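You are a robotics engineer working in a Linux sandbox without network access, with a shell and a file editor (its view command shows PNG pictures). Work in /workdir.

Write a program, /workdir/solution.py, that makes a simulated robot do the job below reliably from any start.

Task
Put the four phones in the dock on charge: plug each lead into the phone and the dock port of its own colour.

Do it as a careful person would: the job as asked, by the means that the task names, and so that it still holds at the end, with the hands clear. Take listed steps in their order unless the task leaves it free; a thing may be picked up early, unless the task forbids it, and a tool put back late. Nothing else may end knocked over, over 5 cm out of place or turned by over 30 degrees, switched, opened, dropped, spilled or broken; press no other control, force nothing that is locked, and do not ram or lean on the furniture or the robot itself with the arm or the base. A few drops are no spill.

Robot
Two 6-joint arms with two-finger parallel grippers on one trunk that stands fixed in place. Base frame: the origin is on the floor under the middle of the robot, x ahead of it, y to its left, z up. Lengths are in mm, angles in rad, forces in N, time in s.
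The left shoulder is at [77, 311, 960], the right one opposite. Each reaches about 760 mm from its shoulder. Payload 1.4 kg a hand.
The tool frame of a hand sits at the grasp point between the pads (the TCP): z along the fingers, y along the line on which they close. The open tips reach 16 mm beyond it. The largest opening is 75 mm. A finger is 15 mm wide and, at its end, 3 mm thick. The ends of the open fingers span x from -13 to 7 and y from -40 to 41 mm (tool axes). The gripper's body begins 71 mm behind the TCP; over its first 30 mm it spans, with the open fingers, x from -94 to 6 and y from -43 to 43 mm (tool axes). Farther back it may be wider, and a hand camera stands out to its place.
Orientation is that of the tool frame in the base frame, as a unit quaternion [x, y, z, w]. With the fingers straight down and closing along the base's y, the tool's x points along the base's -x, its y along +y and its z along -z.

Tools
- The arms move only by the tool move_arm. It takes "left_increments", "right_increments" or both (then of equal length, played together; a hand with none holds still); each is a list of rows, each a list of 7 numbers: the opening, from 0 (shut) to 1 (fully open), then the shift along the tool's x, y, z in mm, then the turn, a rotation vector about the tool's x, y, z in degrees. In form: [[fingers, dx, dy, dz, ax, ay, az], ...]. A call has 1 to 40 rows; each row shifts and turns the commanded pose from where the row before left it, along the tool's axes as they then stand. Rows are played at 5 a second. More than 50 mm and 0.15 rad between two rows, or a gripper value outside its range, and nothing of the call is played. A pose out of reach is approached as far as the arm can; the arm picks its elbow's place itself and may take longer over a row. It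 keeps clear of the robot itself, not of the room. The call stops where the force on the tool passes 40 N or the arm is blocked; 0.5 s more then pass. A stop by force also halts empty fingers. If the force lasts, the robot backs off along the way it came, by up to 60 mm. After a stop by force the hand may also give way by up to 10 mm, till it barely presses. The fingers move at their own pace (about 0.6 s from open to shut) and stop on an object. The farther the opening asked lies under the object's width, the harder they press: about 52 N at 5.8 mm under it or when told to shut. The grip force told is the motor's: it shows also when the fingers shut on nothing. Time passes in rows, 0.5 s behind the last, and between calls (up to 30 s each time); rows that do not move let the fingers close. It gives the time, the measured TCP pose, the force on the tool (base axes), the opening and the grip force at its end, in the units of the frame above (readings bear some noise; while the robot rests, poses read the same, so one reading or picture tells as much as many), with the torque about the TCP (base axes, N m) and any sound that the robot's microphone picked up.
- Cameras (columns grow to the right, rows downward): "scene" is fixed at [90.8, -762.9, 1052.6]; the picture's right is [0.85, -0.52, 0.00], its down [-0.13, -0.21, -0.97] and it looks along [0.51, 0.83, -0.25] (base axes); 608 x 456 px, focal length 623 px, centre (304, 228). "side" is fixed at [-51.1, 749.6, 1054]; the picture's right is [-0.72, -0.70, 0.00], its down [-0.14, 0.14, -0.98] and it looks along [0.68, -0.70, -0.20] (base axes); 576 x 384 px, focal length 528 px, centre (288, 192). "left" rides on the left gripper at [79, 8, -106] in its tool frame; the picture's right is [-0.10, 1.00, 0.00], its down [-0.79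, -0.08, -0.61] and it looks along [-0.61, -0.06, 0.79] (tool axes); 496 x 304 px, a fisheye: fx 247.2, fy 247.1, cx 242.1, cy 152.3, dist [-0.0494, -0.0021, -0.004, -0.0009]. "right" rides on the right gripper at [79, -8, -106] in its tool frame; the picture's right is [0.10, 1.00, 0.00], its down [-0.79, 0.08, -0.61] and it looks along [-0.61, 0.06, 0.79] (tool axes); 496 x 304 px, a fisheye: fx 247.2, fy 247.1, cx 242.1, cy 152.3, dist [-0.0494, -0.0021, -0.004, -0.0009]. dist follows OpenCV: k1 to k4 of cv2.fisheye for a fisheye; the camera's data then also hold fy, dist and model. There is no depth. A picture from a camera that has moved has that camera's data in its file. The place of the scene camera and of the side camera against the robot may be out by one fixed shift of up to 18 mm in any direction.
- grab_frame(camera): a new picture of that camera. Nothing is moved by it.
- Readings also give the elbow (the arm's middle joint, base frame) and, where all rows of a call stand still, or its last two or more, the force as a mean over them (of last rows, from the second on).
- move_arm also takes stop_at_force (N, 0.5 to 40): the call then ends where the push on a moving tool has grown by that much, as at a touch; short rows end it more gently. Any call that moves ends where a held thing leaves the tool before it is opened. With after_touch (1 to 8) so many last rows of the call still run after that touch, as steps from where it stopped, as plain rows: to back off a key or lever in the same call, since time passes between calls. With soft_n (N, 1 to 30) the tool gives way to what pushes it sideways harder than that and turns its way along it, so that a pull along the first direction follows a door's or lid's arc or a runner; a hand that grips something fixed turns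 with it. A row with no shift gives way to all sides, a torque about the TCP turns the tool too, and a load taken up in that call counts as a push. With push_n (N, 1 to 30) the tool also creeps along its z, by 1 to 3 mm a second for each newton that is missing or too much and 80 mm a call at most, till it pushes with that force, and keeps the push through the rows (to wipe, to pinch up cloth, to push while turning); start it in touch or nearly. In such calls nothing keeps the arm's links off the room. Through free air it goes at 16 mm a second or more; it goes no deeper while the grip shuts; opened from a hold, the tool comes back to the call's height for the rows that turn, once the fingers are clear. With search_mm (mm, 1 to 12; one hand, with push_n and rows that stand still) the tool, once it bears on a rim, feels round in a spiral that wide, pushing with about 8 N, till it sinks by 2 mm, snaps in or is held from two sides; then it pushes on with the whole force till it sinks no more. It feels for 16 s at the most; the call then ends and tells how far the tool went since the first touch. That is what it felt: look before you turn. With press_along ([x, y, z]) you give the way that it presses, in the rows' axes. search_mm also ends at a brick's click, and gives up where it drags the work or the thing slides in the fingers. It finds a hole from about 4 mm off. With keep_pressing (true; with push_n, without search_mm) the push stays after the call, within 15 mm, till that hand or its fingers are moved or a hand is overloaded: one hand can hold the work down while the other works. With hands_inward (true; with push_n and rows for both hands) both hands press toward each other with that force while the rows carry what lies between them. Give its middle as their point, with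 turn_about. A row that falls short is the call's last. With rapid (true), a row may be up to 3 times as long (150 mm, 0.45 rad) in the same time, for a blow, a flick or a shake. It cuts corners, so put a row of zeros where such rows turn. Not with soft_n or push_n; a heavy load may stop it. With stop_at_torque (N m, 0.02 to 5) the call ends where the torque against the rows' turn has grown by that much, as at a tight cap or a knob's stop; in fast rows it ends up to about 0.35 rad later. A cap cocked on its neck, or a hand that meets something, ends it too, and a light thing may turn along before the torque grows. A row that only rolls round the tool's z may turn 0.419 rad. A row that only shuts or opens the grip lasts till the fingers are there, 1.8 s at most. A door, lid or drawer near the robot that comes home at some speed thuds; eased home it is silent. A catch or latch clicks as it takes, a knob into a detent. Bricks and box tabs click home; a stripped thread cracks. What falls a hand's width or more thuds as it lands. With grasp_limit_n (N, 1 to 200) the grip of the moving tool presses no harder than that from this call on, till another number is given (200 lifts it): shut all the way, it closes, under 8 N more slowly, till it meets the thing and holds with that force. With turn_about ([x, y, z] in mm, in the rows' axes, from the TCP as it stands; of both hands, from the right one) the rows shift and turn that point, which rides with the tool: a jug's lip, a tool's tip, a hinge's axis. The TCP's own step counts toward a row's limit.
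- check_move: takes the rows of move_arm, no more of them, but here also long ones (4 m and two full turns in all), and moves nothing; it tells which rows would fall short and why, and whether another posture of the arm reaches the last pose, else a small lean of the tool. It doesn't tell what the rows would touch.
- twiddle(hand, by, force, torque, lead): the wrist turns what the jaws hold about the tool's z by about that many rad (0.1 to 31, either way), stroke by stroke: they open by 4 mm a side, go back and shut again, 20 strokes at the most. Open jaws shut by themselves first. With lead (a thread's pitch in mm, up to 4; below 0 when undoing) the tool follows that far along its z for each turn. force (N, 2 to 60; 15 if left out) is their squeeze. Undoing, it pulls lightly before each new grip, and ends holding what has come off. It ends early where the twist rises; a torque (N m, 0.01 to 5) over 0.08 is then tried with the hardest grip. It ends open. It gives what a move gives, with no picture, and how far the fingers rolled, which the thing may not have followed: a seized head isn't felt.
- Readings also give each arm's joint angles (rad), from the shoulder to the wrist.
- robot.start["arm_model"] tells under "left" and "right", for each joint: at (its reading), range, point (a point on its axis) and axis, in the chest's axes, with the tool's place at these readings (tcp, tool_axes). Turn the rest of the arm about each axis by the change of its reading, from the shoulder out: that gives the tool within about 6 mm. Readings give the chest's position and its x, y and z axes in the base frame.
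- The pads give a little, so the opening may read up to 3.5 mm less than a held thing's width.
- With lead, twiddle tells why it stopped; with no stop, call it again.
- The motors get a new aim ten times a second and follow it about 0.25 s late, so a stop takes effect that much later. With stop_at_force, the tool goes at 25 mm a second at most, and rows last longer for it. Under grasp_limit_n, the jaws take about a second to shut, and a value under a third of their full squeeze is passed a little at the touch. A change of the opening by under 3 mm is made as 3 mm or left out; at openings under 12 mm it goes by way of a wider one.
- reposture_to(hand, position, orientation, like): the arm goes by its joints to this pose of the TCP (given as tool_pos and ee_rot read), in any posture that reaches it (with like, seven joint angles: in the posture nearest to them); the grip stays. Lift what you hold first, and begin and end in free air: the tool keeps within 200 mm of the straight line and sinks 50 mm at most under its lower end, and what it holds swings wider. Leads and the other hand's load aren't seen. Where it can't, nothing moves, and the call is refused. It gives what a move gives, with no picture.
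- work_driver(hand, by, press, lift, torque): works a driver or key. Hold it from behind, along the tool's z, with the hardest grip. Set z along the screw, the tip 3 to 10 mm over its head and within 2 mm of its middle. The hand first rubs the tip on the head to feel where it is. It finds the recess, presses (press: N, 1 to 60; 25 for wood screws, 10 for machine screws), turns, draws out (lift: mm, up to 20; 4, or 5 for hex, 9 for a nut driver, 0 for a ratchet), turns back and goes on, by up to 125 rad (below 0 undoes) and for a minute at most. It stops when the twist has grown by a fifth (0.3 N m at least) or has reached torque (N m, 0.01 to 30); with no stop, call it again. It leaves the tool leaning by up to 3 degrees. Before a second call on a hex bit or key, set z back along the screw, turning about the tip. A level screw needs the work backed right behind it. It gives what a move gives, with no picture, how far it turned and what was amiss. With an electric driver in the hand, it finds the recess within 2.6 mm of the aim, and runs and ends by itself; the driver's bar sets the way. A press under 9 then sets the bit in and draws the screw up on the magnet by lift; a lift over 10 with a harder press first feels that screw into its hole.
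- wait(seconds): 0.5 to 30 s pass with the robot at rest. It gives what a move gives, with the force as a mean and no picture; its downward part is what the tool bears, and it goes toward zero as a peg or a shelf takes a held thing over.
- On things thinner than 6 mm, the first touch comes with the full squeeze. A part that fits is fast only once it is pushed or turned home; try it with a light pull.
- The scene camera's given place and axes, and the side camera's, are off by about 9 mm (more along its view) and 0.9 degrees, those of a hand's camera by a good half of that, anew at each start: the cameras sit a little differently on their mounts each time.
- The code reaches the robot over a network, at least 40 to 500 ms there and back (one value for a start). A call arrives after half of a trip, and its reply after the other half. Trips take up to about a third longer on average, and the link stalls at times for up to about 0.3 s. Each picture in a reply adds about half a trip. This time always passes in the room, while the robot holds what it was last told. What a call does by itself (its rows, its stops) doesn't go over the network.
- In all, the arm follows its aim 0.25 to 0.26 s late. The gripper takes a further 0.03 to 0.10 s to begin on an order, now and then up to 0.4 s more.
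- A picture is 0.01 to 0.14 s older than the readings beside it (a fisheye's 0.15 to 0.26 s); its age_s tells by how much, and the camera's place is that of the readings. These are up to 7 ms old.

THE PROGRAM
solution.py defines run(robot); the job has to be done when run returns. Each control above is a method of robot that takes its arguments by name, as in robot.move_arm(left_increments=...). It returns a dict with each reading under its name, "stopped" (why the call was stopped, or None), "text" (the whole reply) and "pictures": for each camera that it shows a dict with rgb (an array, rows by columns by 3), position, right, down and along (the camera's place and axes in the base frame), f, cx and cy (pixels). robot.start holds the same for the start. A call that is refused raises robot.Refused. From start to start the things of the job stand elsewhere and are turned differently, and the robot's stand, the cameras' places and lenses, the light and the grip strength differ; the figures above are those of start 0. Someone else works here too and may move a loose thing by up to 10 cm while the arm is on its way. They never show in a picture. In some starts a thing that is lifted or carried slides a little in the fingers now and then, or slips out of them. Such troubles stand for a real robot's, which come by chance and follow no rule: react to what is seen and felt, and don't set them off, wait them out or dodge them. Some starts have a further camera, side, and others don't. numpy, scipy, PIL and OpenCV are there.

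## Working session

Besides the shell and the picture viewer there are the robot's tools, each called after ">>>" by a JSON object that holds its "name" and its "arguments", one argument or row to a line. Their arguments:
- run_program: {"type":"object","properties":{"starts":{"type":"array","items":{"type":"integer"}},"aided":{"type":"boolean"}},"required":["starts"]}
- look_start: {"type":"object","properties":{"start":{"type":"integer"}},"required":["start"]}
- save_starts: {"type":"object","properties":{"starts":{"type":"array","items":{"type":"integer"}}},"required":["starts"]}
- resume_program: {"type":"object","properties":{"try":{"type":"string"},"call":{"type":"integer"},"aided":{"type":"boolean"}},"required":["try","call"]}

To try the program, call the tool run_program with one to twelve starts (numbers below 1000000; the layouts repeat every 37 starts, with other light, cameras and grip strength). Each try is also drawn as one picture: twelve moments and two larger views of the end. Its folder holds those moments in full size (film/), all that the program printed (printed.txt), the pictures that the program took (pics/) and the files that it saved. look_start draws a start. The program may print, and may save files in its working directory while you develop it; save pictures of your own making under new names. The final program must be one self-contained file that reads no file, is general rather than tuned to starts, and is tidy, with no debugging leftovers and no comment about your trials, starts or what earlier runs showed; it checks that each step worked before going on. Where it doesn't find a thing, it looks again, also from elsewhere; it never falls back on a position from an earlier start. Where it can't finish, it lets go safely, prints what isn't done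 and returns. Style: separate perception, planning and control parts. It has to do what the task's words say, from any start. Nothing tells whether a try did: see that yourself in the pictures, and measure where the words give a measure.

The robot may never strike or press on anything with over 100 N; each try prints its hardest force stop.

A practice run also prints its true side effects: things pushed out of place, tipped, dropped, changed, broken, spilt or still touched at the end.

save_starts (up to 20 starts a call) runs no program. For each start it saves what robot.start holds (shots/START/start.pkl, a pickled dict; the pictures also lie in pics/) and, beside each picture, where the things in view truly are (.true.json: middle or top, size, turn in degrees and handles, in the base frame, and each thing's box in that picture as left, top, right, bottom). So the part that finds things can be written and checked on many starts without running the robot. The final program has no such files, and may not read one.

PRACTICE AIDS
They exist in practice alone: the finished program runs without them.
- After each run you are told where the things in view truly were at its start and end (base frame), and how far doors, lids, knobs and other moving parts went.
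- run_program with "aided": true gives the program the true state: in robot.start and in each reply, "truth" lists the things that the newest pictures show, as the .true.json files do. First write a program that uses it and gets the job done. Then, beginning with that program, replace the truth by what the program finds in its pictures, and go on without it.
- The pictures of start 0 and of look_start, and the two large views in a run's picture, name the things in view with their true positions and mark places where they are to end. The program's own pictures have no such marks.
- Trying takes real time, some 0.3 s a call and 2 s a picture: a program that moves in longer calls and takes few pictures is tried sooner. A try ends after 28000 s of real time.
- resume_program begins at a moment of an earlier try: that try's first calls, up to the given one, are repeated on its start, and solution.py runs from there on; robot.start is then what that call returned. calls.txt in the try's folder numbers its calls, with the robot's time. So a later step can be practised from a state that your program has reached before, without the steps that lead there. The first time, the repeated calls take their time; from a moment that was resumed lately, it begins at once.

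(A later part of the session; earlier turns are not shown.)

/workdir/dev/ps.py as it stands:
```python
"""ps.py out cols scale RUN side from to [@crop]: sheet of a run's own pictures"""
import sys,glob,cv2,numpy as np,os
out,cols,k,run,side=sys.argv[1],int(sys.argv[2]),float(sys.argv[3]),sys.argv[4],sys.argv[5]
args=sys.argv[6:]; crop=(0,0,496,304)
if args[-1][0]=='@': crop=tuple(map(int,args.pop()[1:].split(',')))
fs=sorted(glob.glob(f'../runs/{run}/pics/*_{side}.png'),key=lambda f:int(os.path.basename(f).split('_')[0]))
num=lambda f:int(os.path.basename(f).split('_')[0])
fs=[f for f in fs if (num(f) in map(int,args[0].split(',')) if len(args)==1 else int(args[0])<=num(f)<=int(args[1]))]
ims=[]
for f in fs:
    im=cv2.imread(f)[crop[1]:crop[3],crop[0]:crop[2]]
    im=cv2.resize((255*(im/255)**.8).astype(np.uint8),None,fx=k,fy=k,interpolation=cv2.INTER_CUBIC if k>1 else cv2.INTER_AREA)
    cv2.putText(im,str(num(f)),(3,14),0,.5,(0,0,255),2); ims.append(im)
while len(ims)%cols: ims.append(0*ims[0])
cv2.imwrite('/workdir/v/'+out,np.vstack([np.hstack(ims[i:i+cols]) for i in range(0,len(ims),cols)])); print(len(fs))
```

```bash
cd /workdir; cat src/d_planning.py
```

```text
# ======================================================================================
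# Planning
# ======================================================================================

# The joints' friction reads as a great force in an arm that is nearly straight; it stretches so far only at need.
EASY_ELBOW_BEND, LEAST_ELBOW_BEND = 0.62, 0.3
TRAVEL_HEIGHT = 105.0
HOVER_HEIGHT = 28.0
SHOVE_HEIGHT, SLIDE_HEIGHT = 3.0, 12.0
DRAG_HEIGHTS = (22.0, 42.0, 72.0)
# The cord of a lifted plug hangs down this far behind its front. To lay it down, that point is so far short of the port and so high.
HANGING_ARM = 68.0
LAYING_CURVE = ((250, 320), (250, 295), (190, 260), (125, 205), (75, 130))
CORD_WIDTH, CORD_OPENING = 4.0, 16.0
# The fingers must lean back far enough to clear the dock's front when the plug is home.
GRIP_TILTS = {WIDE: (30, 26, 23), SLIM: (30, 24, 18, 12)}
# Other leans fit into tighter places, but serve only to shift the plug.
SHIFT_TILTS, SHIFT_ROLLS = (18, 30, 6, -8, 40), (0, 9, -9, 17, -17)
# The bench's edge runs straight across before the robot; things are set down no farther than this before the dock's middle.
BENCH_MARGIN = 78.0

# A way to go on with a lying plug: take it to plug it in, or move it by its body, by a pinch on its
# cord or by a hook in the cord's bend. It holds the hand's pose on the bench, its opening and, for a move, the poses after that.
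PLUG_IN, SHIFT, PULL, HOOK = "plug in", "shift", "pull", "hook"
Grip = namedtuple("Grip", "kind plug hand opening way", defaults=(None,))


def route(start, end):
    """Hand poses that lead up, across and down from one pose to another."""
    if np.linalg.norm(start[:2, 3] - end[:2, 3]) < 30:
        return [end]
    return [at_height(pose, TRAVEL_HEIGHT) for pose in (start, end) if pose[2, 3] < TRAVEL_HEIGHT - 5] + [end]


@functools.lru_cache(maxsize=None)
def hand_hull(opening):
    """Points on the outside of the fingers and of the camera, in the hand frame."""
    points = [(72, 0, -122) + 26 * unit(np.array(way, float)) for way in itertools.product((-1, 0, 1), repeat=3)]
    for depth in np.arange(0, 75, 3.0):
        far, thick = (np.interp(depth, -FINGER_SECTIONS[:, 0], FINGER_SECTIONS[:, k]) for k in (1, 2))
        points += [(share * far, side * (opening / 2 + out * thick), -depth) for side in (1, -1)
                   for share, out in ((0, 0), (0, 0.5), (0, 1), (0.25, 1), (0.5, 1), (0.75, 0.5), (1, 0), (0.5, 0))]
    return np.array(points)


def plug_hull(shape, pose):
    """Points on the outside of a plug."""
    body = itertools.product((-shape.length, 0), (shape.width / 2, -shape.width / 2), (shape.height / 2, -shape.height / 2))
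    tip = itertools.product((shape.tip,), (shape.width / 3, -shape.width / 3), (2, -2))
    return carry(pose, [*body, *tip])


def loaded_hull(shape, held, opening):
    """Points on the outside of the hand and of the plug in it."""
    return np.vstack([hand_hull(opening), plug_hull(shape, held)])


def sweep(hands, points):
    """Where points of the hand get to on a way through these poses."""
    moves = [(start, untwist(invert(start) @ end)) for start, end in zip(hands, hands[1:])]
    return np.vstack([carry(start @ twist(share * move), points) for start, move in moves for share in np.linspace(0, 1, 20)])


def clearance(points, boxes):
    """The least distance of points from boxes and from the room under them."""
    gaps = [np.maximum(0, np.maximum(np.r_[low[:2], -np.inf] - points, points - high)) for low, high in boxes]
    return min((np.linalg.norm(gap, axis=-1).min() for gap in gaps), default=np.inf)


def is_crowded(bench, paint, site, width, opening):
    """Whether other cord lies where the fingers come down and close on a thing of this width."""
    zone = np.array([[x, side * y, 0] for x in range(-3, 13, 2) for y in np.arange(width / 2, opening / 2 + 4) for side in (1, -1)])
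    shown = bench.at(carry(site, zone))
    shown[np.abs(zone[:, 1]) < width / 2 + 5, paint] = 0
    return (shown * (shown > 0.2)).sum(axis=1).mean() > 0.03


def touches_other_lead(plug):
    """Whether another lead shows close around a plug, which may then lie askew on that cord."""
    _, length, width, _, tip = plug.shape
    around = list(itertools.product(np.arange(-length - 6, tip + 7), np.arange(-width / 2 - 6, width / 2 + 7), [0]))
    shown = np.delete(plug.bench.at(carry(plug.pose, around)), plug.paint, axis=1)
    return shown[shown > 0.2].sum() > 15


def grip_site(pose, shape):
    """Where the fingertips' corner takes a plug: low, just ahead of its rear."""
    return flat(pose @ level(4 - shape.length, 0, 0), pose[2, 3] - shape.height / 2)


def holding(shape, tilt):
    """The pose of a plug in a hand that took it as planned."""
    return invert(hand_at(grip_site(np.eye(4), shape), tilt))


def before_port(port, shape, gap):
    """The pose of a plug whose tip is this far from its port."""
    return shifted(port, (-shape.tip - gap, 0, 0))


def port_approach(shape, port, tilt, gap):
    """The pose of a hand that holds a plug as planned, this far before its port."""
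    return before_port(port, shape, gap) @ invert(holding(shape, tilt))


def serves(arm, shape, port):
    """Whether an arm reaches far enough to push a plug home."""
    return arm.spans(shifted(port @ invert(holding(shape, GRIP_TILTS[shape][0])), 5 * X_AXIS))


def plan_room(arms):
    """How far the dock has to go back for the hands to fit between it and the robot; arms are given by slot."""
    fitting = {}
    for distance in (0, 10, 20, 30):
        hands = [(arm, port_approach(WIDE, port_pose(slot, WIDE), GRIP_TILTS[WIDE][0], gap - distance))
                 for slot, arm in enumerate(arms) for gap in (5, 16)]
        fitting[distance] = sum(arm.can_reach(*route(arm.hand, hand)) for arm, hand in hands)
        if fitting[distance] == len(hands):
            break
    return max(fitting, key=fitting.get)


def plan_grip(arm, plug, port, fussy):
    """A grip on a lying plug that serves to plug it into its port, or None."""
    if fussy and touches_other_lead(plug):
        return None
    site = flat(grip_site(plug.pose, plug.shape))
    openings = [opening for opening in (plug.shape.width + 14, plug.shape.width + 9)
                if not (fussy and is_crowded(plug.bench, plug.paint, site, plug.shape.width, opening))]
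    for gap, tilt in itertools.product((10, 4), GRIP_TILTS[plug.shape]):
        hand = hand_at(site, tilt)
        fitting = [opening for opening in openings if clearance(carry(hand, hand_hull(opening)), arm.dock.boxes()) > 2.5]
        if fitting and arm.spans(port @ invert(holding(plug.shape, tilt))) \
                and arm.can_reach(*route(arm.hand, hand), *route(hand, port_approach(plug.shape, port, tilt, gap))):
            return Grip(PLUG_IN, plug, hand, fitting[0])
    return None


def follow_plug(arm, grip, plug):
    """The same grip on its plug as that is seen now; None if the plug is far from where the grip was planned."""
    if plug is None or apart(plug.pose, grip.plug.pose) > 10 or abs(heading(invert(plug.pose) @ grip.plug.pose)) > 15:
        return None
    hand = flat(plug.pose) @ invert(flat(grip.plug.pose)) @ grip.hand
    if clearance(carry(hand, hand_hull(grip.opening)), arm.dock.boxes()) < 1 or not arm.can_reach(hand):
        return None
    return grip._replace(plug=plug, hand=hand)


def tight_hands(arm, plug, sites, width, opening, fussy):
    """A few hand poses on the bench, at these sites, that keep clear of the dock; the roomy and plain ones first."""
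    hull, options = hand_hull(opening), []
    for index, site in enumerate(sites):
        if fussy and is_crowded(plug.bench, plug.paint, site, width, opening):
            continue
        for tilt, roll in itertools.product(SHIFT_TILTS, SHIFT_ROLLS):
            hand = hand_at(site, tilt, roll)
            hand = shifted(hand, -carry(hand, hull)[:, 2].min() * Z_AXIS)
            room = clearance(carry(hand, hull), arm.dock.boxes())
            if room > 2.5:
                options.append((index / len(sites) + abs(roll) / 9 + (tilt > 30) - min(room, 6.5) / 2, hand))
    hands = (hand for _, hand in sorted(options, key=lambda option: option[0]) if arm.spans(shifted(hand, 10 * X_AXIS)))
    return itertools.islice((hand for hand in itertools.islice(hands, 25) if arm.can_reach(*route(arm.hand, hand))), 3)


def retaking(shape, spot):
    return spot @ invert(holding(shape, GRIP_TILTS[shape][1]))


def is_over_bench(arm, hand):
    return (arm.calibration.dock[:3, :3] @ hand[:3, 3])[0] > -BENCH_MARGIN


def is_easy(arm, shape, spot):
    """Whether a plug that lies here can be taken for plugging in with room and reach to spare."""
    hand = retaking(shape, spot)
    return is_over_bench(arm, hand) and clearance(carry(hand, hand_hull(shape.width + 9)), arm.dock.boxes()) > 8 \
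        and arm.spans(shifted(hand, 25 * X_AXIS))


def low_way(arm, hand, end, hull, heights):
    """Hand poses that lead past the dock to an end pose, at the first of these heights that serves; or None."""
    boxes = arm.dock.boxes()
    margin = min(2, clearance(carry(hand, hull), boxes) - 0.5)
    step = end[:3, 3] - hand[:3, 3]
    for height, turns in itertools.product(heights, ([], [shifted(hand, min(0, step[0]) * X_AXIS)], [shifted(hand, step * Y_AXIS)])):
        way = [at_height(pose, end[2, 3] + height) for pose in (hand, *turns, end)] + [end]
        if clearance(sweep([hand] + way, hull), boxes) > margin:
            return way if arm.can_reach(*way) else None
    return None


def way_to_spot(arm, taker, shape, hand, end, spot, hull, heights):
    """A low way to an end pose; None unless the plug is then easy for the taker to take at its spot."""
    way = is_over_bench(arm, end) and is_easy(taker, shape, spot) and low_way(arm, hand, end, hull, heights)
    return way if way and (taker is not arm or arm.can_reach(*way, shifted(retaking(shape, spot), -8 * X_AXIS))) else None


def free_steps(plug, others, fussy):
    """Shifts along the bench, the shortest first, that take a plug neither across nor onto its
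    lead's other end and, if fussy, not onto other leads."""
    zone = carry(plug.pose, [[x, y, 0] for x in range(-30, 10, 3) for y in range(-18, 19, 3)])
    strands = np.array([carry(other.pose, -x * X_AXIS) for other in others for x in range(-10, 130, 5)]).reshape(-1, 1, 3)
    steps = [np.array([x, y, 0.0]) for x in range(-195, 31, 15) for y in range(-90, 91, 15) if np.hypot(x, y) > 20]
    for step in sorted(steps, key=np.linalg.norm):
        covered = np.vstack([zone + step, middle_of(plug) + np.outer(np.linspace(0, 1, 40), step)])
        if np.all(np.linalg.norm((strands - covered)[..., :2], axis=-1) > 4) \
                and not (fussy and np.delete(plug.bench.at(zone + step), plug.paint, axis=1).sum(axis=1).mean() > 0.02):
            yield step


def plan_shift(arm, taker, plug, others, fussy):
    """A grip on a plug's body, from either end, and a way to a spot where it is easier to take; or None.

    A plug that lies too near the dock is shoved away from it so low that the fingers push its neighbours aside.
    """
    shape, opening = plug.shape, plug.shape.width + 9
    lying = flat(plug.pose, shape.height / 2)
    sites = [flat(lying @ level(x, 0, 0, turn)) for x, turn in ((4 - shape.length, 0), (-12, 0), (-4, 180), (12 - shape.length, 180))]
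    shoves = [] if is_easy(arm, shape, lying) else [(x, y * np.sign(lying[1, 3]), 0) for x in (0, -20, -40) for y in range(10, 36, 5)]
    steps = [(step, SHOVE_HEIGHT) for step in shoves] + [(step, SLIDE_HEIGHT) for step in free_steps(plug, others, fussy)]
    for hand in tight_hands(arm, plug, sites, shape.width, opening, fussy):
        held = invert(hand) @ lying
        for limit, (step, height) in itertools.product((55, 25), steps):
            spot = level(*lying[:3, 3] + step, np.clip(heading(lying), -limit, limit))
            way = way_to_spot(arm, taker, shape, hand, spot @ invert(held), spot, loaded_hull(shape, held, opening), [height])
            if way:
                return Grip(SHIFT, plug, hand, opening, way)
    return None


def plan_draw(arm, taker, plug, others, fussy, kind):
    """A pinch on a plug's cord or a hook in its bend, and a way that draws the plug to where it is easier to take; or None."""
    lying = flat(plug.pose, plug.shape.height / 2)
    cord = plug.bench.follow_cord(plug.paint, plug.pose, plug.shape)
    if kind == PULL:
        sites = [site for site in cord[2:18:2] if abs(heading(invert(lying) @ site)) < 40]
        width, opening, height, slack = CORD_WIDTH, CORD_OPENING, SLIDE_HEIGHT, 20
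    else:
        sites, width, opening, height, slack = hook_sites(arm, lying, cord), 0, 0, 0, 35
    steps = [step for step in free_steps(plug, others, fussy) if unit(step) @ lying[:3, 0] < -0.65]
    for hand in tight_hands(arm, plug, sites, width, opening, fussy):
        for step in steps:
            end = shifted(hand, step + slack * unit(step))
            way = way_to_spot(arm, taker, plug.shape, hand, end, shifted(lying, step), hand_hull(opening), [height])
            if way:
                return Grip(kind, plug, hand, opening, way)
    return None


def hook_sites(arm, lying, cord):
    """Sites just inside the bend of the cord that leads from a lying plug; none if it does not turn back."""
    points = carry(invert(lying), [site[:3, 3] for site in cord])
    bend = points[points[:, 0] < points[:, 0].min() + 6]
    if points[-1, 0] < bend[:, 0].max() + 10:
        return []
    inside = carry(lying, bend.mean(axis=0) + 14 * X_AXIS)
    return [level(*inside[:2], 0, yaw) for yaw in (heading(lying), bearing(arm.shoulder, inside))]


def plan_lift(arm, plug):
    """A pinch on the bend of a lead, and a way that lifts all of it off the bench and lays it down farther out; or None."""
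    ahead = flat(plug.pose)[:3, 0]
    bend = min(plug.bench.follow_cord(plug.paint, plug.pose, plug.shape), key=lambda site: site[:3, 3] @ ahead)
    for hand in tight_hands(arm, plug, [bend, bend @ level(0, 0, 0, 180)], CORD_WIDTH, CORD_OPENING, False):
        rise = [shifted(hand, along * ahead + height * Z_AXIS) for along, height in ((0, 0), (15, 60), (65, 140), (125, 200))]
        for back, out in ((40, 120), (0, 120), (0, 90)):
            step = (-back, arm.sign * out, 0) @ arm.calibration.dock[:3, :3]
            way = rise[1:] + [shifted(pose, step) for pose in reversed(rise)]
            if (not back or is_over_bench(arm, way[-1])) and arm.can_reach(*route(arm.hand, hand), *way):
                return Grip(PULL, plug, hand, CORD_OPENING, way)
    return None


def run_under_dock(plugs):
    """How far under the dock's side the cords behind these lying plugs run, at the most, and at which x.

    The dock hides what it stands on, so the cords are first taken to lie as they usually do, and only then as they show.
    """
    usual = [carry(plug.pose, (-length, side * np.interp(length, *CORD_BULGE), 0))
             for plug in plugs for length in range(26, 146, 4) for side in (1, -1)]
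    shown = [site[:3, 3] for plug in plugs for site in plug.bench.follow_cord(plug.paint, plug.pose, plug.shape)]
    depths = [max(((DOCK_HALF_WIDTH - abs(y), x) for x, y, _ in strands if 0 < x < DOCK_DEPTH), default=(-np.inf, 0))
              for strands in (usual, shown)]
    return depths[0] if depths[0][0] > -CORD_WIDTH else max(depths)


def plan_comb(arm, slot, shape):
    """Hand poses that run shut fingers along the cord of a plugged plug, so that the lead's
    other end comes out beside the dock; or None."""
    port_y = port_pose(slot, shape)[1, 3]
    side = np.sign(port_y)
    boxes = DOCK_BOXES + arm.dock.plug_boxes(cord=4) + arm.dock.plug_boxes(cord=45, but=(slot, shape))
    for x, tilt in itertools.product((-46, -52, -58, -64), (30, 23)):
        way = [hand_pose(point, 0, tilt) for point in
               ((x, port_y - side * 30, 0), (x, side * (DOCK_HALF_WIDTH + 35), 0), (20, port_y + side * 300, 0))]
        if clearance(sweep(way, hand_hull(0)), boxes) > 3 and arm.can_reach(*route(arm.hand, way[0]), *way[1:]):
            return way
    return None


def plan_rest(arm, shape, held, port, tethered):
    """Hand poses that lay the held plug down where it is easy to take again, or else close by.

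    Its cord is to lie slack along the dock's front: one that hangs over the bench's edge would tip the plug.
    """
    hand, hull, side = arm.hand, loaded_hull(shape, held, shape.width + 10), np.sign(port[1, 3])
    steps = sorted(itertools.product((0, -15, -30), side * np.arange(-45, 241, 15)), key=np.linalg.norm)
    spots = [shifted(at_height(hand @ held, shape.height / 2), (x, y, 0)) for x, y in steps]
    if hand[0, 3] < 20 and abs(hand[1, 3]) < DOCK_HALF_WIDTH + 60:
        places = [(x, y, np.sign(y) * yaw) for y in (90, 120, 150, -90) for x in (-50, -38, -20, 0) for yaw in (55, 70)]
        if not tethered:
            places[:0] = itertools.product((-50, -60, -70), (0, 30), (-105, -90))
        spots[:0] = [level(x, port[1, 3] + side * y, shape.height / 2, side * yaw) for x, y, yaw in places]
    ways = (way_to_spot(arm, arm, shape, hand, at_height(spot @ invert(held), 0), spot, hull,
                        (max(hand[2, 3], SLIDE_HEIGHT), DRAG_HEIGHTS[-1])) for spot in spots)
    return next(filter(None, ways), [at_height(hand, SLIDE_HEIGHT), at_height(hand, 0)])


def port_views(sign, port_y):
    """Hand poses from which the camera looks steeply down on a plugged plug."""
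    views = ((-10, 0, 115, -15), (-10, 30, 115, -5), (-20, -20, 130, -15))
    return [hand_pose((x, port_y + sign * y, z), 0, tilt) for x, y, z, tilt in views]


def survey_poses(port_y, tethered):
    """Hand poses from which to look for a lead, the likeliest first."""
    sign = np.sign(port_y)
    front = [(-20, port_y + sign * 30, 140, -15), (-20, sign * 240, 140, -15), (-70, port_y - sign * 40, 170, -15)]
    side = [(35, sign * 280, 150, 0), (110, sign * 235, 150, 10), (110, sign * 340, 150, 10), (0, sign * 400, 170, -10),
            (190, sign * 190, 150, 20), (190, sign * 300, 170, 20), (110, sign * 440, 170, 10)]
    near = [(-100, sign * 300, 150, 0), (-120, port_y, 150, 0), (-90, sign * 430, 170, 0)]
    views = front + side + near[:2] if tethered else side[:3] + front[:2] + near[:1] + side[3:] + near[1:]
    return [hand_pose((x, y, z), 0, tilt) for x, y, z, tilt in views]


def drag_way(pose, goal, sign, height, yaw, swing):
    """Poses of a plug, low over the bench, from where it lay around the dock's corner to a goal.

    Swinging wide of the corner keeps the lead's other plug clear of it.
    """
    way = [at_height(pose, height)]
    lane = sign * (DOCK_HALF_WIDTH + 65)
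    x, y = pose[:2, 3]
    if x > -5:
        way += [level(min(x, max(x - 30, DOCK_DEPTH + 40)), sign * max(sign * y, sign * lane), height, yaw),
                level(goal[0, 3] - swing, lane, height, yaw / 2), level(goal[0, 3] - swing, goal[1, 3], height)]
    return way + [at_height(goal, height), goal]


def hanging_way(arm, plug, held, port):
    """Poses of a held plug that lift its whole lead off the bench and lay it down straight along
    the dock's front, towards a port; or None."""
    side = np.sign(port[1, 3])
    slant = min(15, bearing((abs(port[1, 3]), 0), (DOCK_HALF_WIDTH, 20)))
    lane = level(-40, port[1, 3], 0, -side * (90 + slant))
    way = [at_height(plug, LAYING_CURVE[-1][1])]
    for short, height in LAYING_CURVE:
        # High up, the wrist has to turn less and to lean back.
        poses = (frame(origin=carry(lane, (-short, 0, height))) @ twist([0, 0, 0, 0, -lean, 0])
                 @ level(0, 0, 0, heading(lane) + side * turn) @ level(HANGING_ARM, 0, 0)
                 for turn, lean in sorted(itertools.product(range(0, 46, 5), repeat=2), key=sum))
        way.append(next((pose for pose in poses if arm.spans(shifted(pose @ invert(held), 15 * Z_AXIS), EASY_ELBOW_BEND)), None))
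    return way if all(pose is not None for pose in way) else None


def plan_carry(arm, shape, held, port, tethered):
    """Hand poses that bring the held plug near its port, to where the plain front of the dock is
    behind it as the camera sees it.

    A lead that is still loose hangs from the hand, or else is dragged low. A tethered plug goes high over the other leads.
    """
    hull, plug, side = loaded_hull(shape, held, shape.width), arm.hand @ held, np.sign(port[1, 3])
    asides = ([(0, side * y, 0) for y in (41, -41)] if shape is WIDE else [(0, 0, -18)]) + [(0, 0, 55)]
    yaws, swings = (np.clip(heading(plug), -30, 30), 0), (30, 15, 0) if plug[0, 3] > -5 else (0,)
    stops = {(aside, gap): shifted(before_port(port, shape, gap), aside) for aside in asides for gap in (14, 9, 5)}
    laying, heights = (None, DRAG_HEIGHTS[::-1]) if tethered else (hanging_way(arm, plug, held, port), DRAG_HEIGHTS)
    hanging_ways = (laying + [level(*stop[:2, 3], max(stop[2, 3], DRAG_HEIGHTS[-1]), -side * 30), stop]
                    for stop in stops.values() if laying)
    drag_ways = (drag_way(plug, stops[aside, gap], side, height, yaw, swing)
                 for aside, height, gap, yaw, swing in itertools.product(asides, heights, (14, 9, 5), yaws, swings))
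    for poses in itertools.chain(hanging_ways, drag_ways):
        way = [pose @ invert(held) for pose in poses]
        onward = way + [before_port(port, shape, 5) @ invert(held)]
        if clearance(sweep(onward, hull), arm.dock.boxes()) > 2 and clearance(sweep(way, hull), arm.dock.plug_boxes(cord=45)) > 7 \
                and arm.can_reach(*onward):
            return way
    raise Trouble("there is no way to the port")


def can_plug_in(arm, shape, held, port):
    """Whether the hand can bring a plug home as it holds it."""
    way = [before_port(port, shape, 5) @ invert(held), port @ invert(held)]
    return clearance(carry(way[1], hand_hull(shape.width)), DOCK_BOXES) > 0 and arm.can_reach(*way)


def hold_poses(arm, port_y):
    """Hand poses that press a rail of the dock down without being in the other hand's way."""
    poses = []
    for y in sorted((y for y in RAILS_Y if arm.sign * (y - port_y) > 120), key=lambda y: abs(abs(y - port_y) - 170)):
        yaw = bearing(arm.shoulder, (70, y))
        stances = ((70, 0, 10), (70, yaw, 22), (50, yaw, 35), (40, yaw, 45))
        poses += [hand_pose((x, y, RAIL_TOP), turn, tilt) for x, turn, tilt in stances]
    return poses
```

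```bash
cd /workdir; ls runs/088_start347/film; grep -n -vE "check_move" runs/088_start347/calls.txt | awk '{print $1,$2,$4}' | sed -E 's/^[0-9]+://' | awk '$2>950' | awk '{printf "%s@%s:%s ", $1,$2,substr($3,1,1)}' | fold -w 220 | head -50; ls runs/088_start347/pics | grep png | awk -F_ '$1>200' | tr '\n' ' ' | cut -c1-3000
```

```text
00_0s.png
01_52s.png
02_121s.png
03_194s.png
04_311s.png
05_475s.png
06_734s.png
07_917s.png
08_1140s.png
09_1407s.png
10_1827s.png
11_2170s.png
566@950.6:m 567@953.7:m 569@956.5:m 571@960.9:m 572@961.3:g 574@964.7:m 576@967.9:m 577@968.3:g 579@972.8:m 580@973.2:g 585@980.5:m 586@980.9:g 587@983.7:m 588@985.0:m 589@986.3:m 590@987.5:m 591@989.2:m 592@995.2:m 593@
997.3:m 594@998.8:m 595@1000.1:m 596@1001.3:m 597@1002.6:m 598@1003.8:m 599@1005.5:m 600@1007.9:m 602@1010.9:m 604@1015.8:m 605@1016.1:g 607@1020.6:m 608@1021.0:g 618@1030.0:m 619@1030.4:g 621@1033.8:m 622@1035.0:m 623@1
036.3:m 624@1037.5:m 625@1038.8:m 626@1040.1:m 627@1041.4:m 628@1041.7:g 629@1044.1:m 630@1046.0:m 631@1047.2:m 632@1048.5:m 633@1049.8:m 634@1051.1:m 635@1051.4:g 636@1053.4:m 637@1055.7:m 639@1065.0:m 640@1073.9:m 641@
1082.8:m 642@1086.1:m 644@1089.8:m 645@1090.1:g 646@1091.8:m 647@1093.6:m 648@1095.3:m 649@1097.0:m 650@1097.4:g 652@1100.6:m 653@1101.0:g 654@1102.7:m 655@1104.0:m 656@1104.5:g 657@1106.0:m 658@1107.2:m 659@1108.5:m 660
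@1109.8:m 661@1111.1:m 662@1113.3:m 663@1113.7:g 664@1116.0:m 665@1116.4:g 666@1118.2:m 667@1122.0:m 668@1123.4:m 669@1125.9:m 671@1128.3:m 673@1131.6:m 674@1134.1:m 676@1136.6:m 678@1140.4:m 679@1140.7:g 681@1143.6:m 68
2@1143.9:g 687@1153.2:m 688@1153.5:g 690@1157.2:m 691@1158.5:m 692@1159.8:m 693@1160.1:g 694@1162.3:m 695@1167.6:m 696@1169.4:m 697@1170.7:m 698@1172.0:m 699@1173.2:m 700@1174.7:m 701@1177.0:m 703@1179.6:m 705@1184.0:m 7
06@1184.4:g 711@1193.7:m 712@1194.0:g 714@1197.5:m 715@1198.8:m 716@1200.1:m 717@1201.3:m 718@1202.6:m 719@1203.9:m 720@1204.3:g 721@1206.5:m 722@1211.5:m 723@1213.4:m 724@1214.7:m 725@1215.9:m 726@1217.2:m 727@1218.5:m 
728@1220.1:m 729@1222.4:m 731@1225.0:m 733@1229.5:m 734@1229.8:g 739@1239.1:m 740@1239.5:g 742@1242.9:m 743@1244.2:m 744@1245.5:m 745@1246.8:m 746@1248.0:m 747@1249.3:m 748@1249.6:g 749@1252.2:m 750@1254.0:m 751@1255.4:m
 752@1256.6:m 753@1257.9:m 754@1258.2:g 755@1260.4:m 756@1265.4:m 757@1267.3:m 758@1268.5:m 759@1269.8:m 760@1271.1:m 761@1272.8:m 762@1275.0:m 764@1277.7:m 766@1282.2:m 767@1282.5:g 772@1291.9:m 773@1292.2:g 775@1295.8:
m 776@1297.2:m 777@1298.5:m 778@1299.8:m 779@1301.1:m 780@1301.4:g 781@1303.6:m 782@1308.7:m 783@1310.5:m 784@1311.8:m 785@1313.0:m 786@1314.3:m 787@1315.5:m 788@1317.2:m 789@1319.4:m 791@1322.2:m 793@1326.9:m 794@1327.2
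:g 799@1336.8:m 800@1337.1:g 802@1340.7:m 803@1342.1:m 804@1343.4:m 805@1344.7:m 806@1346.0:m 807@1346.4:g 808@1348.6:m 809@1353.6:m 810@1355.5:m 811@1356.7:m 812@1358.0:m 813@1359.3:m 814@1360.5:m 815@1361.8:m 816@1363.
5:m 817@1365.8:m 819@1368.6:m 821@1373.3:m 822@1373.7:g 827@1383.3:m 828@1383.7:g 830@1387.2:m 831@1388.5:m 832@1389.7:m 833@1390.0:g 834@1392.2:m 835@1397.5:m 836@1399.3:m 837@1400.6:m 838@1401.8:m 839@1403.1:m 840@1404
.7:m 841@1407.0:m 843@1409.7:m 845@1414.4:m 846@1414.7:g 851@1424.3:m 852@1424.6:g 854@1428.1:m 855@1429.6:m 856@1430.8:m 857@1432.1:m 858@1432.5:g 859@1434.6:m 860@1439.9:m 861@1441.7:m 862@1443.0:m 863@1444.2:m 864@144
5.5:m 865@1446.7:m 866@1448.0:m 867@1449.6:m 868@1451.9:m 870@1454.8:m 872@1459.7:m 873@1460.0:g 878@1469.7:m 879@1470.1:g 881@1473.9:m 882@1475.3:m 883@1476.7:m 884@1477.9:m 885@1479.2:m 886@1479.6:g 887@1482.2:m 888@14
87.6:m 889@1489.9:m 890@1491.2:m 891@1492.5:m 892@1493.8:m 893@1495.4:m 894@1497.7:m 896@1500.5:m 898@1505.0:m 899@1505.4:g 901@1512.2:m 902@1512.6:g 904@1516.2:m 905@1517.5:m 906@1518.8:m 907@1520.0:m 908@1521.2:m 909@1
522.5:m 910@1522.9:g 911@1524.9:m 912@1527.4:m 914@1536.8:m 915@1545.7:m 916@1554.7:m 917@1558.3:m 919@1563.0:m 920@1563.3:g 921@1565.6:m 922@1567.2:m 923@1568.9:m 924@1569.2:g 926@1573.2:m 927@1573.6:g 928@1575.0:m 929@
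1576.3:m 930@1576.6:g 931@1578.1:m 932@1579.3:m 933@1580.6:m 934@1581.9:m 935@1583.1:m 936@1584.4:m 937@1585.6:m 938@1586.9:m 939@1589.1:m 940@1589.5:g 941@1591.6:m 942@1592.0:g 943@1594.0:m 944@1594.4:g 945@1596.2:m 946
@1600.3:m 947@1602.1:m 948@1604.5:m 950@1606.9:m 952@1611.2:m 953@1613.6:m 955@1616.3:m 957@1620.4:m 958@1620.7:g 960@1623.7:m 961@1624.0:g 963@1631.2:m 964@1631.6:g 966@1635.9:m 967@1637.2:m 968@1638.5:m 969@1639.7:m 97
0@1641.0:m 971@1642.3:m 972@1643.5:m 973@1643.9:g 974@1646.0:m 975@1648.7:m 978@1658.4:m 979@1660.2:m 981@1664.2:m 982@1664.6:g 983@1666.7:m 984@1668.3:m 985@1670.0:m 986@1670.3:g 988@1673.6:m 989@1674.0:g 990@1675.5:m 9
91@1676.7:m 992@1678.0:m 993@1678.3:g 994@1679.8:m 995@1681.0:m 996@1682.3:m 997@1683.6:m 998@1685.9:m 999@1686.2:g 1000@1688.5:m 1001@1688.9:g 1002@1690.7:m 1003@1691.1:g 1004@1693.0:m 1005@1697.0:m 1006@1698.7:m 1007@1
701.2:m 1009@1703.6:m 1011@1707.2:m 1012@1709.7:m 1014@1712.2:m 1016@1716.1:m 1017@1716.4:g 1019@1721.1:m 1021@1724.5:m 1022@1724.8:g 1024@1727.7:m 1025@1728.0:g 1027@1731.5:m 1028@1731.9:g 1030@1734.7:m 1031@1735.0:g 10
33@1739.2:m 1035@1743.6:m 1036@1744.0:g 1038@1746.8:m 1039@1747.2:g 1041@1750.1:m 1042@1750.5:g 1044@1753.3:m 1045@1753.7:g 1058@1765.6:m 1059@1766.0:g 1061@1769.4:m 1062@1770.7:m 1063@1771.9:m 1064@1773.2:m 1065@1774.6:
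m 1066@1775.0:g 1067@1777.5:m 1068@1779.4:m 1069@1780.7:m 1070@1781.9:m 1071@1783.2:m 1072@1784.5:m 1073@1785.7:m 1074@1786.1:g 1075@1788.2:m 1076@1794.9:m 1077@1796.8:m 1078@1798.0:m 1079@1799.3:m 1080@1800.7:m 1081@180
2.0:m 1082@1803.7:m 1083@1805.9:m 1085@1808.6:m 1087@1816.1:m 1088@1816.4:g 1095@1826.5:m 1096@1826.9:g 1098@1830.2:m 1099@1831.4:m 1100@1832.7:m 1101@1834.0:m 1102@1835.2:m 1103@1836.5:m 1104@1837.8:m 1105@1838.1:g 1106
@1840.7:m 1107@1842.6:m 1108@1843.8:m 1109@1845.1:m 1110@1846.4:m 1111@1847.7:m 1112@1848.9:m 1113@1850.1:m 1114@1850.5:g 1115@1852.6:m 1116@1859.1:m 1117@1861.0:m 1118@1862.2:m 1119@1863.5:m 1120@1864.8:m 1121@1866.4:m 
1122@1868.9:m 1124@1871.7:m 1126@1879.2:m 1127@1879.5:g 1134@1889.9:m 1135@1890.2:g 1137@1893.7:m 1138@1894.9:m 1139@1896.2:m 1140@1897.5:m 1141@1898.7:m 1142@1900.0:m 1143@1900.3:g 1144@1902.8:m 1145@1904.7:m 1146@1905.
9:m 1147@1907.3:m 1148@1908.5:m 1149@1909.8:m 1150@1911.1:m 1151@1911.4:g 1152@1914.0:m 1153@1916.2:m 1154@1917.4:m 1155@1918.7:m 1156@1920.0:m 1157@1921.3:m 1158@1922.5:m 1159@1923.8:m 1160@1924.2:g 1161@1926.3:m 1162@1
932.8:m 1163@1934.7:m 1164@1936.0:m 1165@1937.2:m 1166@1938.5:m 1167@1940.2:m 1168@1942.6:m 1170@1945.2:m 1172@1952.7:m 1173@1953.1:g 1181@1962.1:m 1183@1965.6:m 1184@1965.9:g 1186@1968.7:m 1187@1969.1:g 1189@1972.6:m 11
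90@1972.9:g 1192@1975.8:m 1193@1976.1:g 1195@1980.2:m 1197@1984.5:m 1198@1984.9:g 1200@1987.8:m 1201@1988.3:g 1203@1991.2:m 1204@1991.6:g 1206@1994.5:m 1207@1994.9:g 1214@2005.2:m 1215@2005.6:g 1217@2009.1:m 1218@2010.6:
m 1219@2011.9:m 1220@2013.1:m 1221@2014.4:m 1222@2015.7:m 1223@2016.0:g 1224@2018.6:m 1225@2020.7:m 1226@2022.1:m 1227@2023.4:m 1228@2024.7:m 1229@2026.0:m 1230@2027.2:m 1231@2027.6:g 1232@2030.2:m 1233@2032.2:m 1234@203
3.5:m 1235@2034.8:m 1236@2036.1:m 1237@2037.3:m 1238@2038.6:m 1239@2038.9:g 1240@2041.1:m 1241@2047.6:m 1242@2049.4:m 1243@2050.7:m 1244@2052.0:m 1245@2053.2:m 1246@2054.5:m 1247@2056.2:m 1248@2058.4:m 1250@2061.0:m 1252
@2068.5:m 1253@2068.9:g 1260@2079.2:m 1261@2079.5:g 1263@2083.0:m 1264@2084.2:m 1265@2085.6:m 1266@2086.8:m 1267@2088.1:m 1268@2088.4:g 1269@2091.0:m 1270@2092.9:m 1271@2094.3:m 1272@2095.6:m 1273@2096.9:m 1274@2098.1:m 
1275@2098.5:g 1276@2100.7:m 1277@2107.0:m 1278@2108.9:m 1279@2110.2:m 1280@2111.5:m 1281@2112.8:m 1282@2114.4:m 1283@2116.7:m 1285@2119.4:m 1287@2126.9:m 1288@2127.2:g 1296@2136.2:m 1298@2139.7:m 1299@2140.1:g 1301@2142.
9:m 1302@2143.2:g 1304@2146.7:m 1305@2147.1:g 1307@2149.9:m 1308@2150.3:g 1310@2154.3:m 1312@2158.7:m 1313@2159.1:g 1315@2162.0:m 1316@2162.3:g 1318@2165.2:m 1319@2165.6:g 1321@2170.0:m 1004_right.png 1006_right.png 1008_right.png 1022_right.png 1025_right.png 1028_right.png 1037_right.png 1047_left.png 1051_right.png 1054_right.png 1058_right.png 1064_right.png 1066_right.png 1068_right.png 1082_right.png 1087_left.png 1090_left.png 1093_left.png 1097_left.png 1102_right.png 1105_right.png 1108_right.png 1111_right.png 1125_right.png 1132_right.png 1140_right.png 1154_right.png 1163_right.png 1172_right.png 1181_right.png 1194_right.png 1202_right.png 1210_right.png 1218_right.png 1228_right.png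 1241_right.png 1252_left.png 1255_left.png 1258_left.png 1261_left.png 1266_right.png 1269_right.png 1272_right.png 1275_right.png 1283_right.png 1291_right.png 1300_right.png 1308_right.png 1322_right.png 1330_right.png 1337_right.png 1344_right.png 1357_right.png 1369_left.png 1372_left.png 1375_left.png 1378_left.png 1383_right.png 1386_right.png 1389_right.png 210_left.png 214_left.png 217_left.png 220_left.png 223_left.png 227_left.png 232_right.png 235_right.png 239_right.png 242_right.png 245_right.png 248_right.png 270_left.png 294_left.png 308_right.png 322_left.png 326_left.png 329_left.png 332_left.png 335_left.png 338_left.png 344_right.png 347_right.png 350_right.png 353_right.png 356_right.png 359_right.png 373_left.png 376_left.png 384_left.png 396_right.png 401_left.png 404_left.png 406_left.png 411_left.png 414_left.png 416_left.png 418_left.png 420_left.png 435_left.png 438_left.png 441_left.png 450_left.png 459_right.png 464_left.png 467_left.png 469_left.png 479_left.png 482_left.png 484_left.png 498_left.png 501_left.png 505_left.png 513_left.png 524_right.png 528_left.png 531_left.png 533_left.png 539_left.png 541_left.png 543_left.png 545_left.png 560_left.png 563_left.png 566_left.png 576_left.png 584_right.png 589_left.png 592_left.png 596_left.png 606_left.png 608_left.png 610_left.png 612_left.png 626_left.png 632_right.png 635_right.png 641_right.png 660_right.png 664_right.png 675_right.png 684_right.png 691_right.png 702_left.png 707_right.png 710_right.png 713_right.png 720_right.png 722_right.png 737_right.png 740_right.png 746_right.png 751_right.png 764_right.png 770_right.png 779_right.png 793_right.png 799_right.png 807_right.png 813_right.png 827_right.png 833_right.png 840_right.png 854_right.png 861_right.png 868_right.png 883_right.png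 889_right.png 894_right.png 908_right.png 914_right.png 920_right.png 935_right.png 941_right.png 948_right.png 962_right.png 965_right.png 973_right.png 984_left.png 988_right.png 991_right.png 994_right.png 
```

>>> {"name": "save_starts", "arguments": {
  "starts": [347]
}}

```text
shots/347: start.pkl, pics/000_scene.true.json, pics/000_right.true.json, pics/000_left.true.json, pics/000_side.true.json
```

```bash
cd /workdir/dev; python3 ps.py a347.png 4 0.75 088_start347 right 632,641,660,664,675,684,691,737,740,746,751,764,770,779,793,799,807,827,854,883,908,935,941,948; python3 ps.py b347.png 4 0.75 088_start347 right 1102,1105,1108,1111,1125,1132,1140,1154,1163,1172,1194,1202,1210,1218,1228,1241,1266,1275,1283,1291,1300,1322,1330,1344
```

```text
24
24
```

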